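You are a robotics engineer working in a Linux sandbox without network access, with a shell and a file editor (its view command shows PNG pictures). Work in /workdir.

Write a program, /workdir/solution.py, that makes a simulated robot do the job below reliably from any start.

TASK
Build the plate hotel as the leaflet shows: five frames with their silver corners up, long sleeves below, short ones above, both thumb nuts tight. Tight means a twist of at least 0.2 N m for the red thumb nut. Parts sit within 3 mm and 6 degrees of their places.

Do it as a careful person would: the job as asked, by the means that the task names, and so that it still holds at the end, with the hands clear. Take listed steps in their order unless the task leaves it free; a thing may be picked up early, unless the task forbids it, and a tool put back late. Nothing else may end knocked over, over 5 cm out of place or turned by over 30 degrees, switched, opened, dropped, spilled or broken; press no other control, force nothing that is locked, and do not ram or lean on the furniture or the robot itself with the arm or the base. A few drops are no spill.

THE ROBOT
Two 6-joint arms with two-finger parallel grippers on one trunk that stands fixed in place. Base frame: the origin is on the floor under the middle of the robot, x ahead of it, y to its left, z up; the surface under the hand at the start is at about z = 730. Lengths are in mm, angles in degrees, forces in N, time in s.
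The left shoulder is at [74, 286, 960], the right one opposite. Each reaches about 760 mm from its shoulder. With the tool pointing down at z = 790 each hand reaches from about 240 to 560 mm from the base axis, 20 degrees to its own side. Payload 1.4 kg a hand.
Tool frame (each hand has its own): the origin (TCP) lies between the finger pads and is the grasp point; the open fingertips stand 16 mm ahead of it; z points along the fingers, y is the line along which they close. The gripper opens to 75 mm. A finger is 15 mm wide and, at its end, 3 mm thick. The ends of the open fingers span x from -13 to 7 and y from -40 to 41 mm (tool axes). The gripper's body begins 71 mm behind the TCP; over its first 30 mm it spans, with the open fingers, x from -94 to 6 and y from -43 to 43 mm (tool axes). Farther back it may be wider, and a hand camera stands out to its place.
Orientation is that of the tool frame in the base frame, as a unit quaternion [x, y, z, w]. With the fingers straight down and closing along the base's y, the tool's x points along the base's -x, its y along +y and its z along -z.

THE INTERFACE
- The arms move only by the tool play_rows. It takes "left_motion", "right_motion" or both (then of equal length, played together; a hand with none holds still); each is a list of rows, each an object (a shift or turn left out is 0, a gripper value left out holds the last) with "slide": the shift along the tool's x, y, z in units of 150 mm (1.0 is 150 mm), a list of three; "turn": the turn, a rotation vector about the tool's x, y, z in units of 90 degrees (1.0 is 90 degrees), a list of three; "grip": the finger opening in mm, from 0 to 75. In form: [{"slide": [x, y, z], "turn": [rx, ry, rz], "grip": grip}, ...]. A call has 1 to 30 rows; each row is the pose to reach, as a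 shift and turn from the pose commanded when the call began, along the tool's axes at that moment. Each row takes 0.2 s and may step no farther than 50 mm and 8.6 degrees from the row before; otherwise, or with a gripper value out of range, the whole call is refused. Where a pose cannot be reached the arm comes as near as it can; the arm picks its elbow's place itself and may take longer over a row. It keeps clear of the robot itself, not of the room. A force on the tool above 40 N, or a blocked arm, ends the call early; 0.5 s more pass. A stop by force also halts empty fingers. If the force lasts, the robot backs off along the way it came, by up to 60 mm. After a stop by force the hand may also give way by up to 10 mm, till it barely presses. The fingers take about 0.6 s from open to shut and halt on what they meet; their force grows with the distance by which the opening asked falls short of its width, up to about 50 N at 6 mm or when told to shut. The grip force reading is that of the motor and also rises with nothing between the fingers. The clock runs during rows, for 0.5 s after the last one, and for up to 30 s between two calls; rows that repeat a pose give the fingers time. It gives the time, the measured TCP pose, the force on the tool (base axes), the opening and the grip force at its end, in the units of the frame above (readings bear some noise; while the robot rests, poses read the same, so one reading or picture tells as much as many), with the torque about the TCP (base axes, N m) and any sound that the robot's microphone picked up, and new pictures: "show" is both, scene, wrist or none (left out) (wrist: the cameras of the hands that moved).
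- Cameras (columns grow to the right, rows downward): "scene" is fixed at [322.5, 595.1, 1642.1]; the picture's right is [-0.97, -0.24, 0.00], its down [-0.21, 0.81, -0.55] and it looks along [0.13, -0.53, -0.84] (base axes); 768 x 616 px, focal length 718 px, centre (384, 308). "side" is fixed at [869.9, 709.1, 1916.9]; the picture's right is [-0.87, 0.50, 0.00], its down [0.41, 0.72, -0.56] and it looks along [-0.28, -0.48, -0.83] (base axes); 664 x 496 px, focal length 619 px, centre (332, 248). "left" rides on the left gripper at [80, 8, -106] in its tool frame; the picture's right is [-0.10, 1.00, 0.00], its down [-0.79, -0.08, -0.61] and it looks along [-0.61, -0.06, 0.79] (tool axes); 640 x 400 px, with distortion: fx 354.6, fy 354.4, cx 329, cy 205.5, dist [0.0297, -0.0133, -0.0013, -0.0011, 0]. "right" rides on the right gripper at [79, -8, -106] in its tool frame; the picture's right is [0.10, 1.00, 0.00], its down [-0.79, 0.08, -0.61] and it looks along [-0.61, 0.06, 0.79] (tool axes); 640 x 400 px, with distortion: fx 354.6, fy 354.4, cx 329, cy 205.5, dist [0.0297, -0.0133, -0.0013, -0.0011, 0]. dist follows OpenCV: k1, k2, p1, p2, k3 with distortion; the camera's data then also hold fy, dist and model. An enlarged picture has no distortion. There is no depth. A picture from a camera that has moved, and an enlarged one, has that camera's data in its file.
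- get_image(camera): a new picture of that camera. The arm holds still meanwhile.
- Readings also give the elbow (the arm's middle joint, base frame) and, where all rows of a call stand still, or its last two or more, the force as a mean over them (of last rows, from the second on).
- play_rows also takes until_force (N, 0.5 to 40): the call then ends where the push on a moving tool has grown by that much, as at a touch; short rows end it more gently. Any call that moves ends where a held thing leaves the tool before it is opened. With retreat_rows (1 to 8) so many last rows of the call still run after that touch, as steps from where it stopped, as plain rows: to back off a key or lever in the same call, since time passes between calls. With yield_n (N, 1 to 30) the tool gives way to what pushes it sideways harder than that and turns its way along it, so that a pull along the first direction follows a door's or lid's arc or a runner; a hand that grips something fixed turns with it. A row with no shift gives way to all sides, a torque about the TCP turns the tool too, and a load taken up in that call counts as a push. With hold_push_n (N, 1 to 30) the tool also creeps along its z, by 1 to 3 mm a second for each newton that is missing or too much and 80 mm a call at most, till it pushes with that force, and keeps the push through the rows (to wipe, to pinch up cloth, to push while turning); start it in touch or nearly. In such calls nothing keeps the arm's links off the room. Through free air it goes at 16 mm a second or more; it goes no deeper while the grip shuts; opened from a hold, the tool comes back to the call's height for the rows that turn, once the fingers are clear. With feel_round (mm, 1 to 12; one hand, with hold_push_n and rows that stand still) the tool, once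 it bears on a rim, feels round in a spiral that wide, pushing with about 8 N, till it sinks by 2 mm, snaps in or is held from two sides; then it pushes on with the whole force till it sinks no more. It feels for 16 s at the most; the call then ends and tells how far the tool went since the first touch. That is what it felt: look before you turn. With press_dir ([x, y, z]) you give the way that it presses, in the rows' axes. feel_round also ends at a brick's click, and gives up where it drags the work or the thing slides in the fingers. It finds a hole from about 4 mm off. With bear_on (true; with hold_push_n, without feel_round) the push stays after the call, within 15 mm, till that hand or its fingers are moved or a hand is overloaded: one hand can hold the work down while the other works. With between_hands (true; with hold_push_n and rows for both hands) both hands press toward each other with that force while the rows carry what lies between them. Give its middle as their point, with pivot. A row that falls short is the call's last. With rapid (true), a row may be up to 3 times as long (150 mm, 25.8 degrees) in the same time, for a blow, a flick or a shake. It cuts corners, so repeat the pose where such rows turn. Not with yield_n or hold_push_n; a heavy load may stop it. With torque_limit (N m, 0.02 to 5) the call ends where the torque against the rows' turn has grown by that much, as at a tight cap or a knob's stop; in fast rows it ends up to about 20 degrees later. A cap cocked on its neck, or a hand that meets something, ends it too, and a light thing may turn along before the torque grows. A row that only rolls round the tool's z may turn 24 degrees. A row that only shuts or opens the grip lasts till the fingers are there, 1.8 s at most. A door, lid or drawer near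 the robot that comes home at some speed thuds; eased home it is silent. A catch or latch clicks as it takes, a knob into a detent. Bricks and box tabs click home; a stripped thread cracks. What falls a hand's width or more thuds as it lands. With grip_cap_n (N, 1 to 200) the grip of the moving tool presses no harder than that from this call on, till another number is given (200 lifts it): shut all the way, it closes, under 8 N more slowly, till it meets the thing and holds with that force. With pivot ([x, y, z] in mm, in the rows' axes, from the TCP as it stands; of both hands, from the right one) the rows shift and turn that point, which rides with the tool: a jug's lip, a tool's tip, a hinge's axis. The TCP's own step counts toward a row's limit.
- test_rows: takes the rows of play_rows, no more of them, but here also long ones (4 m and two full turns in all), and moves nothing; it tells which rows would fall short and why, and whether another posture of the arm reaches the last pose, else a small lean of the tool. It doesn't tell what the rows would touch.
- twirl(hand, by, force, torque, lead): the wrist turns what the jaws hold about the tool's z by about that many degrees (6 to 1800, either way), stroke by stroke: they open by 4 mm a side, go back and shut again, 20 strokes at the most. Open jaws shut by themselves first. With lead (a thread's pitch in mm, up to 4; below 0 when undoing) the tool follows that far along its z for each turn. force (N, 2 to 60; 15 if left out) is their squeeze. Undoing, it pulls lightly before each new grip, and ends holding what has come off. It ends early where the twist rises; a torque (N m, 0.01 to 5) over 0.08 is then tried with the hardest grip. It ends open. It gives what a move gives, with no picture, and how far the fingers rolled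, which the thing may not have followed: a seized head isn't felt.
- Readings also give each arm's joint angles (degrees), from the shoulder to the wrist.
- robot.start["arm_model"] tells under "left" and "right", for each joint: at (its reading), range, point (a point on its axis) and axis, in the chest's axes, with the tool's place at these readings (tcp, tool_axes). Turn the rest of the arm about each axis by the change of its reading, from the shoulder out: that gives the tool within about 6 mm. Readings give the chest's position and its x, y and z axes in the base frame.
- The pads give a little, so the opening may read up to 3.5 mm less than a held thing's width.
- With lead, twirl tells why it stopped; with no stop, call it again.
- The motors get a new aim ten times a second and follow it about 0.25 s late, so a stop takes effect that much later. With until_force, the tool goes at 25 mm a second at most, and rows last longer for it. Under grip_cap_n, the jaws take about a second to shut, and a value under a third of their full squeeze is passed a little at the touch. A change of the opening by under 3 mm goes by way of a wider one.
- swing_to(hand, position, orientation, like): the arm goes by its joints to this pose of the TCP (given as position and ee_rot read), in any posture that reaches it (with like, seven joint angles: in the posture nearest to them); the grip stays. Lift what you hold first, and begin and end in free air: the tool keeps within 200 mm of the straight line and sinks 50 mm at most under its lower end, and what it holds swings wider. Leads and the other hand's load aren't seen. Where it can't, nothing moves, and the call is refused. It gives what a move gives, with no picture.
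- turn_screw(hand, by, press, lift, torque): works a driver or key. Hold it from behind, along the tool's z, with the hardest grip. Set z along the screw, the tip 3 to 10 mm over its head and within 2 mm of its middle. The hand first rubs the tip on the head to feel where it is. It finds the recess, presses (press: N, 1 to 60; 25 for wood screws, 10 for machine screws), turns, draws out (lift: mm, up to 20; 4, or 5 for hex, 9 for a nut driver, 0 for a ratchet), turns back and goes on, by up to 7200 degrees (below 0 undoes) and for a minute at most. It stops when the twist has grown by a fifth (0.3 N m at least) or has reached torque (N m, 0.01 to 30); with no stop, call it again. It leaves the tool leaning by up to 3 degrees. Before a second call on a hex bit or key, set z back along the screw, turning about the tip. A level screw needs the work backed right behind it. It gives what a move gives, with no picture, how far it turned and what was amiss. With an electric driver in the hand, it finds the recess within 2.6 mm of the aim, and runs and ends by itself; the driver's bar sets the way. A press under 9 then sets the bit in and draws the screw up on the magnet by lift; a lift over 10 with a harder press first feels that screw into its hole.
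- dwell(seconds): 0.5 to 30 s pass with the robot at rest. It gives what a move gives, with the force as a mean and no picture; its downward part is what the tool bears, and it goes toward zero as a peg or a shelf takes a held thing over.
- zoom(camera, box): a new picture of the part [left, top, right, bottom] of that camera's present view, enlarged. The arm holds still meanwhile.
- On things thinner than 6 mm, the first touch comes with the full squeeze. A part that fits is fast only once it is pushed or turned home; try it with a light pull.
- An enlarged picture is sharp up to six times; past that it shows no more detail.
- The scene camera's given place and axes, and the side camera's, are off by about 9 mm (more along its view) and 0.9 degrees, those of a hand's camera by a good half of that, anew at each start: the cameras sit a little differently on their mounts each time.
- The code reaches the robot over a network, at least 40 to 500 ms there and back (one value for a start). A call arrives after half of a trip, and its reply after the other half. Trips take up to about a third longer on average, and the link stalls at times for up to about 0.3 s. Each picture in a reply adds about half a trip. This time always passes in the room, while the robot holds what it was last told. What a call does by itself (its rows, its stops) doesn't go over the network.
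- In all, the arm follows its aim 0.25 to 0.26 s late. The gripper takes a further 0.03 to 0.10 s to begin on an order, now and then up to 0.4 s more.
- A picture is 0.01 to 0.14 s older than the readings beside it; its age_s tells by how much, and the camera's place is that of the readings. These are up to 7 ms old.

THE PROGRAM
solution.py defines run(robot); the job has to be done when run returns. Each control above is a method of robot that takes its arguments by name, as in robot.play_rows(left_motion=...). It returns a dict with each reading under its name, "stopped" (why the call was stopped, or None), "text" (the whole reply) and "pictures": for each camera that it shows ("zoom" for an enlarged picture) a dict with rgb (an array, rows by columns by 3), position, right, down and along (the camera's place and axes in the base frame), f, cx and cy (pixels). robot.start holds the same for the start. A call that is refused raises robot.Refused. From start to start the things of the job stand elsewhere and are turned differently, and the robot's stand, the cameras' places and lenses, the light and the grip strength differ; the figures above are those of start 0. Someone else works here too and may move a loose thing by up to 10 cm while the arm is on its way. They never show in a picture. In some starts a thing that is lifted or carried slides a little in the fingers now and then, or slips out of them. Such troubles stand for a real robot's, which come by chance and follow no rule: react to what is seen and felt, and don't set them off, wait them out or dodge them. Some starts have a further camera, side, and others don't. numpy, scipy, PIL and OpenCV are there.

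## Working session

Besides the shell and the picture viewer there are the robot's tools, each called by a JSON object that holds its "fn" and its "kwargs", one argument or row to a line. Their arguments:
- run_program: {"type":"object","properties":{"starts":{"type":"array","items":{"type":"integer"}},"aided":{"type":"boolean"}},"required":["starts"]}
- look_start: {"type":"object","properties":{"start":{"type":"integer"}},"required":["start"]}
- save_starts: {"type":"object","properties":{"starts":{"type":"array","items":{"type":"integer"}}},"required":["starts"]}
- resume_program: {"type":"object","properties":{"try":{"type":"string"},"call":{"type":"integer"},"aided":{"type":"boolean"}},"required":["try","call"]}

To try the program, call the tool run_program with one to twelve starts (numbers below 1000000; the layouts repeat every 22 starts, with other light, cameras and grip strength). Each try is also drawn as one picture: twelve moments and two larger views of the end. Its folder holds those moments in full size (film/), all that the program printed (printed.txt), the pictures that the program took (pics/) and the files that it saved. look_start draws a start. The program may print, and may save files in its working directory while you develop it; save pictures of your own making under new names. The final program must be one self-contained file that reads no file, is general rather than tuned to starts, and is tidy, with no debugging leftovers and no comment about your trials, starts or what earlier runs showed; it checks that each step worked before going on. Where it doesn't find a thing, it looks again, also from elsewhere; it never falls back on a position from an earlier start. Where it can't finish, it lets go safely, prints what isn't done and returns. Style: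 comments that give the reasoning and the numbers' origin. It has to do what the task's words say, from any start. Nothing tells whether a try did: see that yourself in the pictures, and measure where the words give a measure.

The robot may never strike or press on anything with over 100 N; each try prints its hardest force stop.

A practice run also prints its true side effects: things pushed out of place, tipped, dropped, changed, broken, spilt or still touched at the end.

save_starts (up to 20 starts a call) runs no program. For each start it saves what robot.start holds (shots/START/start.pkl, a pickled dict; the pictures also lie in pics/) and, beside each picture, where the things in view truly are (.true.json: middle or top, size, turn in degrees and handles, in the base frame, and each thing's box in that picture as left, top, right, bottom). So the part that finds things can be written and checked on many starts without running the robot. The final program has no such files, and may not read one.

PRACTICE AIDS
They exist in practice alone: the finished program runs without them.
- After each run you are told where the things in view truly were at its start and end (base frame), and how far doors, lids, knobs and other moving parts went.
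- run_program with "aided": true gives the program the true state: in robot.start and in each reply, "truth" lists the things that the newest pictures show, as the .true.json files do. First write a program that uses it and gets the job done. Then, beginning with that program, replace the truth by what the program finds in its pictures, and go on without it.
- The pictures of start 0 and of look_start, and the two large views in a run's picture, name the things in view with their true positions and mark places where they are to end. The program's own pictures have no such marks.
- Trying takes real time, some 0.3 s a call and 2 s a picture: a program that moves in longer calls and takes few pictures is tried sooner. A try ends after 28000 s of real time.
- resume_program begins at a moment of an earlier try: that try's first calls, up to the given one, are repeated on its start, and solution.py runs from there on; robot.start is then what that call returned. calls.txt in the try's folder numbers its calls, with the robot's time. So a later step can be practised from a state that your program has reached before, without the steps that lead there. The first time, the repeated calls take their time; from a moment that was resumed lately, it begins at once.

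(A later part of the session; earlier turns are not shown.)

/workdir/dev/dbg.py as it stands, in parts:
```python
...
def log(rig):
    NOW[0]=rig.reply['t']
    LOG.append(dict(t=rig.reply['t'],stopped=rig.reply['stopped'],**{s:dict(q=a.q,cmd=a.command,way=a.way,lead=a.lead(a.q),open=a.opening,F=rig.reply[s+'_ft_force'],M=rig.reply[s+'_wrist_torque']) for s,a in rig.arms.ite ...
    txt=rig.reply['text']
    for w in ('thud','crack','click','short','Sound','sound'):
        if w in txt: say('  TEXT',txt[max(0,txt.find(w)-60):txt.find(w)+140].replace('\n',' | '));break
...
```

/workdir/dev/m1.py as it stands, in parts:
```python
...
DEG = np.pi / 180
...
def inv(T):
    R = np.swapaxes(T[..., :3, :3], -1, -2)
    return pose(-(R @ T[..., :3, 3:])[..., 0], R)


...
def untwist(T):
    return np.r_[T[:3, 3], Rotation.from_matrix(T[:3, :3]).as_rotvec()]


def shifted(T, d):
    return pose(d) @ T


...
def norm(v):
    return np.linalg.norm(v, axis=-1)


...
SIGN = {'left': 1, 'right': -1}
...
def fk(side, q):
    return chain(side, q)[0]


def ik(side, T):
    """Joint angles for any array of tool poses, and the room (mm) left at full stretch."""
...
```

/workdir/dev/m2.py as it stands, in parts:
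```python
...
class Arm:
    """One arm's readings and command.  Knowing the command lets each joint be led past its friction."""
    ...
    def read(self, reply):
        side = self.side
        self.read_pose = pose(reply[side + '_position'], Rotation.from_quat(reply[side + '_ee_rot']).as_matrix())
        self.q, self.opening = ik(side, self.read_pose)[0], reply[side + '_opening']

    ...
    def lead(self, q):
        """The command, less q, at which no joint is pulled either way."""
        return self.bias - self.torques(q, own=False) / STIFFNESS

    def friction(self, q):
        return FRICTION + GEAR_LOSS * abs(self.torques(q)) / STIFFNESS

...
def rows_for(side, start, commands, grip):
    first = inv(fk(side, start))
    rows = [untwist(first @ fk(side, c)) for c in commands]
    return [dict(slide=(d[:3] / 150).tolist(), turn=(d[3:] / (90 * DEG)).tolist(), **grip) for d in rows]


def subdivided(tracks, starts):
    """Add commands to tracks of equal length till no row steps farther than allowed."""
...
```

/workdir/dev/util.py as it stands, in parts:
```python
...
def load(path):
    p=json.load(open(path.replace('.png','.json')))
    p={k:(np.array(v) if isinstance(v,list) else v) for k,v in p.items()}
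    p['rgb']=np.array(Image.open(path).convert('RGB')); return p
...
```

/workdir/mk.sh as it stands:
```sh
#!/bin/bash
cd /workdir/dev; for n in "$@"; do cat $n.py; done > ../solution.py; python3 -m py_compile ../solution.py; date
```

View /tmp/m.png

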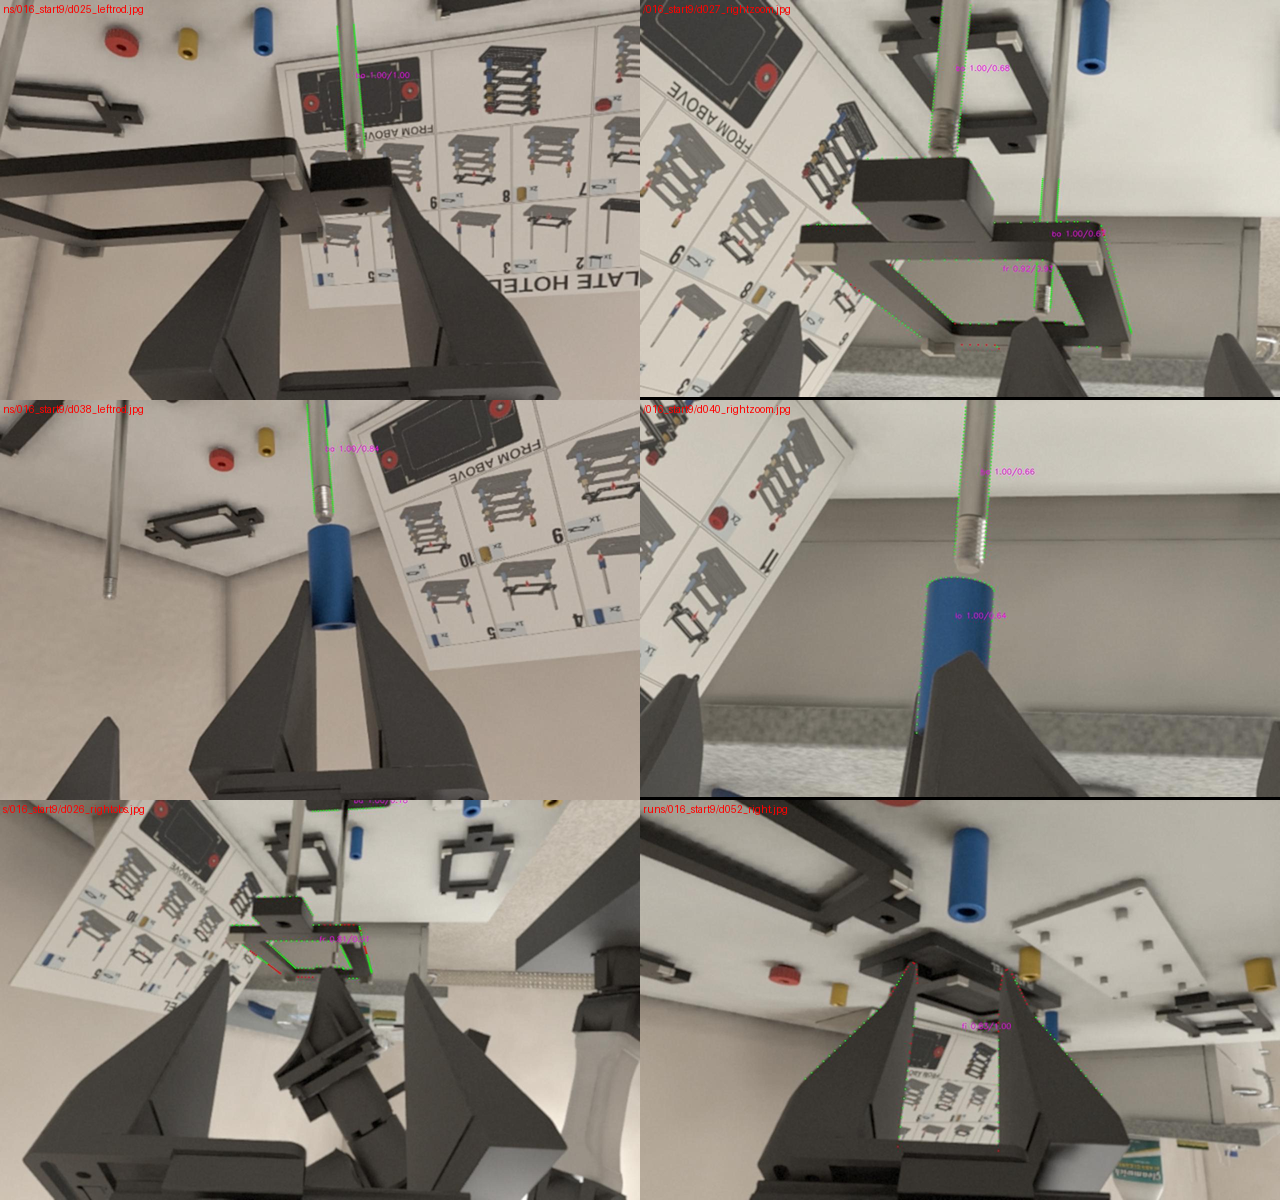

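```bash
cd /workdir; grep -n " 11[3-9]\.[0-9] s" runs/016_start0/calls.txt | cut -c1-120; cat > dev/e10.py <<'E'

import pickle
np.set_printoptions(precision=1,suppress=True,linewidth=200)
def run(robot):
    L=[e for e in pickle.load(open('/workdir/runs/016_start0/log.pkl','rb')) if abs(e['t']-115)<.2][0]
    A={s:Arm(s,robot.start) for s in SIGN};q0={s:A[s].q for s in SIGN}
    for s in SIGN: A[s].command=L[s]['cmd']
    def send(C,name):
        tr=subdivided({s:list(np.linspace(A[s].command,C[s],4)[1:])+[C[s]]*2 for s in SIGN},{s:A[s].command for s in SIGN})
        r=robot.play_rows(**{s+'_motion':rows_for(s,A[s].command,tr[s],{}) for s in SIGN})
        out=name
        for s in SIGN:
            A[s].read(r);A[s].command=A[s].q if r['stopped'] else C[s];d=untwist(inv(fk(s,A[s].q))@fk(s,C[s]))
            out+=' | %s err %.0f mm %.0f deg moved %s F %s'%((C[s]-A[s].q)[1:4]/DEG,norm(d[:3]),norm(d[3:])/DEG,(fk(s,A[s].q)-fk(s,q0[s]))[:3,3],np.array(r[s+'_ft_force']))
        print(out,r['stopped'] and r['stopped'][:50]);return r['stopped']
    for name,mask in (('all',np.ones(6)),('big',np.array([1,1.3,1.3,.3,1,1])),('wrist',np.array([1,.3,.3,1.6,1,1]))):
        for m in (.5,.7,.85,1.,1.15,1.3):
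            C={}
            for s in SIGN:
                a=A[s];a.load=(m,np.array([-2.5,0,12.]));q=ik(s,shifted(fk(s,q0[s]),[0,0,12]))[0]
                C[s]=q+(a.lead(q)-np.array([0,1,1,1,0,0])*a.friction(q))*mask
            if send(C,'%s %.2f'%(name,m)): break
        send(q0,'rest')
E
./mk.sh m1 m2 e10
```

```text
66:66 113.7 s play_rows
67:67 115.0 s play_rows
68:68 119.0 s play_rows
69:69 119.8 s swing_to
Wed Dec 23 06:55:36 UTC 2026
```

```bash
cd /workdir; ls dev runs; wc -l dev/m*.py; cat all.sh mk.sh
```

```text
dev:
a1.py
a10.py
a11.py
a12.py
a2.py
a3.py
a4.py
a5.py
a6.py
a7.py
a8.py
a9.py
b1.py
b2.py
b3.py
b4.py
b5.py
b6.py
b7.py
cal20.pkl
cal26.pkl
cal4.pkl
dbg.py
dry.py
e1.py
e10.py
e2.py
e3.py
e4.py
e5.py
e6.py
e7.py
e8.py
e9.py
ed.py
env.py
f1.py
f2.py
finger.pkl
fr.py
he.pkl
k1.py
kin.py
lay.py
lib0.py
m1.png
m1.py
m2.png
m2.py
m2x.py
m3.png
m3.py
m4.png
m4.py
m5.py
m5a.py
m6.py
m7.py
mont.py
old2_m4.py
old_m3.py
old_m4.py
t1.py
t2.py
t3.py
util.py
vis0.py
x0.py

runs:
003_start1
004_start4
005_start4
006_start4
007_start26
007_start4
008_start20
008_start26
008_start4
009_start11
009_start2
009_start21
009_start3
009_start7
009_start9
010_start9
011_start9
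012_start9
013_start9
014_start9
015_start2
015_start9
016_start0
016_start9
  131 dev/m1.py
   73 dev/m2.py
   63 dev/m2x.py
  546 dev/m3.py
  141 dev/m4.py
  148 dev/m5.py
   25 dev/m5a.py
  417 dev/m6.py
  370 dev/m7.py
   14 dev/mont.py
 1928 total
#!/bin/bash
cd /workdir; ./mk.sh m1 m2 m3 m5 m6 m4 m7 dbg
#!/bin/bash
cd /workdir/dev; for n in "$@"; do cat $n.py; done > ../solution.py; python3 -m py_compile ../solution.py; date
```

```bash
cd /workdir; cat dev/m1.py dev/m2.py
```

```text
from functools import lru_cache

import cv2
import numpy as np
from scipy.spatial.transform import Rotation

DEG = np.pi / 180
UP = np.array([0., 0., 1.])
TABLE = 730.


# ---------------------------------------------------------------- poses

def rot(v):
    return cv2.Rodrigues(np.asarray(v, float))[0]


def about(axis, angle):
    """Rotation matrices about a coordinate axis, for any array of angles."""
    c, s = np.cos(angle), np.sin(angle)
    R = np.zeros(np.shape(angle) + (3, 3))
    i, j = (axis + 1) % 3, (axis + 2) % 3
    R[..., axis, axis] = 1
    R[..., i, i] = R[..., j, j] = c
    R[..., j, i], R[..., i, j] = s, -s
    return R


def pose(p=(0, 0, 0), R=np.eye(3)):
    p = np.asarray(p, float)
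    T = np.zeros(np.broadcast_shapes(p.shape[:-1], R.shape[:-2]) + (4, 4))
    T[..., :3, :3], T[..., :3, 3], T[..., 3, 3] = R, p, 1
    return T


def flat(x, y, yaw=0., z=TABLE):
    return pose([x, y, z], about(2, yaw))


def inv(T):
    R = np.swapaxes(T[..., :3, :3], -1, -2)
    return pose(-(R @ T[..., :3, 3:])[..., 0], R)


def apply(T, X):
    return np.asarray(X, float) @ T[:3, :3].T + T[:3, 3]


def twist(x):
    return pose(x[:3], rot(x[3:]))


def untwist(T):
    return np.r_[T[:3, 3], Rotation.from_matrix(T[:3, :3]).as_rotvec()]


def shifted(T, d):
    return pose(d) @ T


def yaw_of(T):
    return np.arctan2(T[1, 0], T[0, 0])


def wrap(a, period=2 * np.pi):
    return (a + period / 2) % period - period / 2


def norm(v):
    return np.linalg.norm(v, axis=-1)


def blend(A, B, n):
    """n poses on the straight way from A (left out) to B."""
    d = untwist(inv(A) @ B)
    return np.array([A @ twist(d * k / n) for k in range(1, n + 1)])


def tool(p, azimuth, tilt, roll=0.):
    """Tool pose at p that points `tilt` off straight down, toward `azimuth`."""
    return pose(p, about(2, azimuth) @ about(1, -tilt) @ np.diag([-1., 1, -1]) @ about(2, roll))


# ---------------------------------------------------------------- arms

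# Link lengths as robot.start["arm_model"] gives them.  The joints are counted alike on both
# arms here, from the posture with the upper arm upright and forearm and hand level.
SIGN = {'left': 1, 'right': -1}
SHOULDER, UPPER, FOREARM, WRIST, HAND = 20., 264., np.array([245.1, 0, 60.1]), 74., np.array([44., 0, 166.4])
LINK_TO_TOOL = np.array([[0, 0, 1], [0, 1, 0], [-1, 0, 0.]])
LOW, HIGH = np.array([-140, -88, -88, -88, -88, -118]) * DEG, np.array([140, 118, 85, 88, 88, 118]) * DEG


def root(side):
    return np.array([60., 300. * SIGN[side], 960.])


def chain(side, q):
    """Tool pose, and the place and axis of each joint, for any array of joint angles."""
    R0 = about(2, q[..., 0])
    R1 = R0 @ about(1, q[..., 1])
    R2 = R1 @ about(1, q[..., 2])
    R3 = R2 @ about(1, q[..., 3])
    R = R3 @ about(2, -q[..., 4]) @ about(0, q[..., 5]) @ LINK_TO_TOOL
    shoulder = root(side) + SHOULDER * R0[..., 0]
    elbow = shoulder + UPPER * R1[..., 2]
    knuckle = elbow + R2 @ FOREARM
    wrist = knuckle + WRIST * R3[..., 0]
    places = np.stack([0 * wrist + root(side), shoulder, elbow, knuckle, wrist, wrist], -2)
    axes = np.stack([R0[..., 2], R0[..., 1], R0[..., 1], R0[..., 1], -R3[..., 2], R[..., 2]], -2)
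    return pose(wrist + R @ HAND, R), places, axes


def fk(side, q):
    return chain(side, q)[0]


def ik(side, T):
    """Joint angles for any array of tool poses, and the room (mm) left at full stretch."""
    w = T[..., :3, 3] - T[..., :3, :3] @ HAND - root(side)
    q0 = np.arctan2(w[..., 1], w[..., 0])
    M = about(2, -q0) @ T[..., :3, :3] @ LINK_TO_TOOL.T
    pitch = np.arctan2(-M[..., 2, 0], M[..., 0, 0])
    r = np.hypot(w[..., 0], w[..., 1]) - SHOULDER - WRIST * np.cos(pitch)
    z = w[..., 2] + WRIST * np.sin(pitch)
    d, fore = np.hypot(r, z), norm(FOREARM)
    q1 = np.arctan2(r, z) - np.arccos(np.clip((d * d + UPPER ** 2 - fore ** 2) / (2 * d * UPPER), -1, 1))
    q2 = np.arccos(np.clip((d * d - UPPER ** 2 - fore ** 2) / (2 * UPPER * fore), -1, 1))
    q2 = q2 - np.arctan2(FOREARM[0], FOREARM[2])
    q = [q0, q1, q2, pitch - q1 - q2, -np.arcsin(np.clip(M[..., 1, 0], -1, 1)), np.arctan2(-M[..., 1, 2], M[..., 1, 1])]
    return np.stack(q, -1), UPPER + fore - d


# The joints act like springs behind dry friction.  A load bends each by torque / STIFFNESS (N m per rad);
# it rests short of its command by FRICTION, and by what the share GEAR_LOSS of its torque would bend it.
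STIFFNESS = np.array([80., 80., 80., 10., 10., 10.])
FRICTION, GEAR_LOSS = np.array([.27, .27, .27, .58, .58, .58]) * DEG, .155
# The link trails its motor by this play.
LASH = np.array([.16, .03, .03, .03, .04, .04]) * DEG


class Arm:
    """One arm's readings and command.  Knowing the command lets each joint be led past its friction."""

    def __init__(self, side, reply):
        self.side, self.way, self.bias, self.moved = side, np.zeros(6), np.zeros(6), np.zeros(6, bool)
        self.load = (0., np.zeros(3))
        self.read(reply)
        self.command, self.astray = self.q, True

    def read(self, reply):
        side = self.side
        self.read_pose = pose(reply[side + '_position'], Rotation.from_quat(reply[side + '_ee_rot']).as_matrix())
        self.q, self.opening = ik(side, self.read_pose)[0], reply[side + '_opening']

    def torques(self, q, own=True):
        """Gravity's torque on each joint (N m), from the load and from rough masses of the links."""
        T, places, axes = chain(self.side, q)
        masses = [(self.load[0], apply(T, self.load[1]), 6)]
        if own:
            masses += [(m, places[i:i + 2].mean(0), i + 1) for i, m in ((1, 1.2), (2, 1.), (3, .45), (4, .4))]
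            masses += [(.65, apply(T, [-40, 0, -85]), 6)]
        return sum(-.00981 * m * (np.cross(c - places, UP) * axes).sum(1) * (np.arange(6) < n) for m, c, n in masses)

    def lead(self, q):
        """The command, less q, at which no joint is pulled either way."""
        return self.bias - self.torques(q, own=False) / STIFFNESS

    def friction(self, q):
        return FRICTION + GEAR_LOSS * abs(self.torques(q)) / STIFFNESS

    def lag(self):
        return self.command - self.q - self.lead(self.q)

    def strain(self):
        """How much farther than by friction the joints that have just moved stay behind."""
        return (self.lag() - self.way * self.friction(self.q)) * self.moved

    def commands(self, path):
        """Commands that take the joints along a path; a joint that needn't move keeps its own."""
        at, out = self.q, []
        self.moved = np.zeros(6, bool)
        for q in path:
            go = abs(q - at) > np.where(np.sign(q - at) == self.way, .03, .2) * DEG
            self.way, at, self.moved = np.where(go, np.sign(q - at), self.way), np.where(go, q, at), self.moved | go
            out.append(at + self.lead(q) + np.where(self.moved, self.way * self.friction(q), self.lag()))
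        return out


def rows_for(side, start, commands, grip):
    first = inv(fk(side, start))
    rows = [untwist(first @ fk(side, c)) for c in commands]
    return [dict(slide=(d[:3] / 150).tolist(), turn=(d[3:] / (90 * DEG)).tolist(), **grip) for d in rows]


def subdivided(tracks, starts):
    """Add commands to tracks of equal length till no row steps farther than allowed."""
    out = {side: [starts[side]] for side in tracks}
    for step in zip(*tracks.values()):
        gaps = [untwist(inv(fk(side, out[side][-1])) @ fk(side, c)) for side, c in zip(tracks, step)]
        n = int(max(max(norm(d[:3]) / 47, norm(d[3:]) / (8.2 * DEG)) for d in gaps)) + 1
        for side, c in zip(tracks, step):
            out[side] += list(np.linspace(out[side][-1], c, n + 1)[1:])
    return {side: track[1:] for side, track in out.items()}
```

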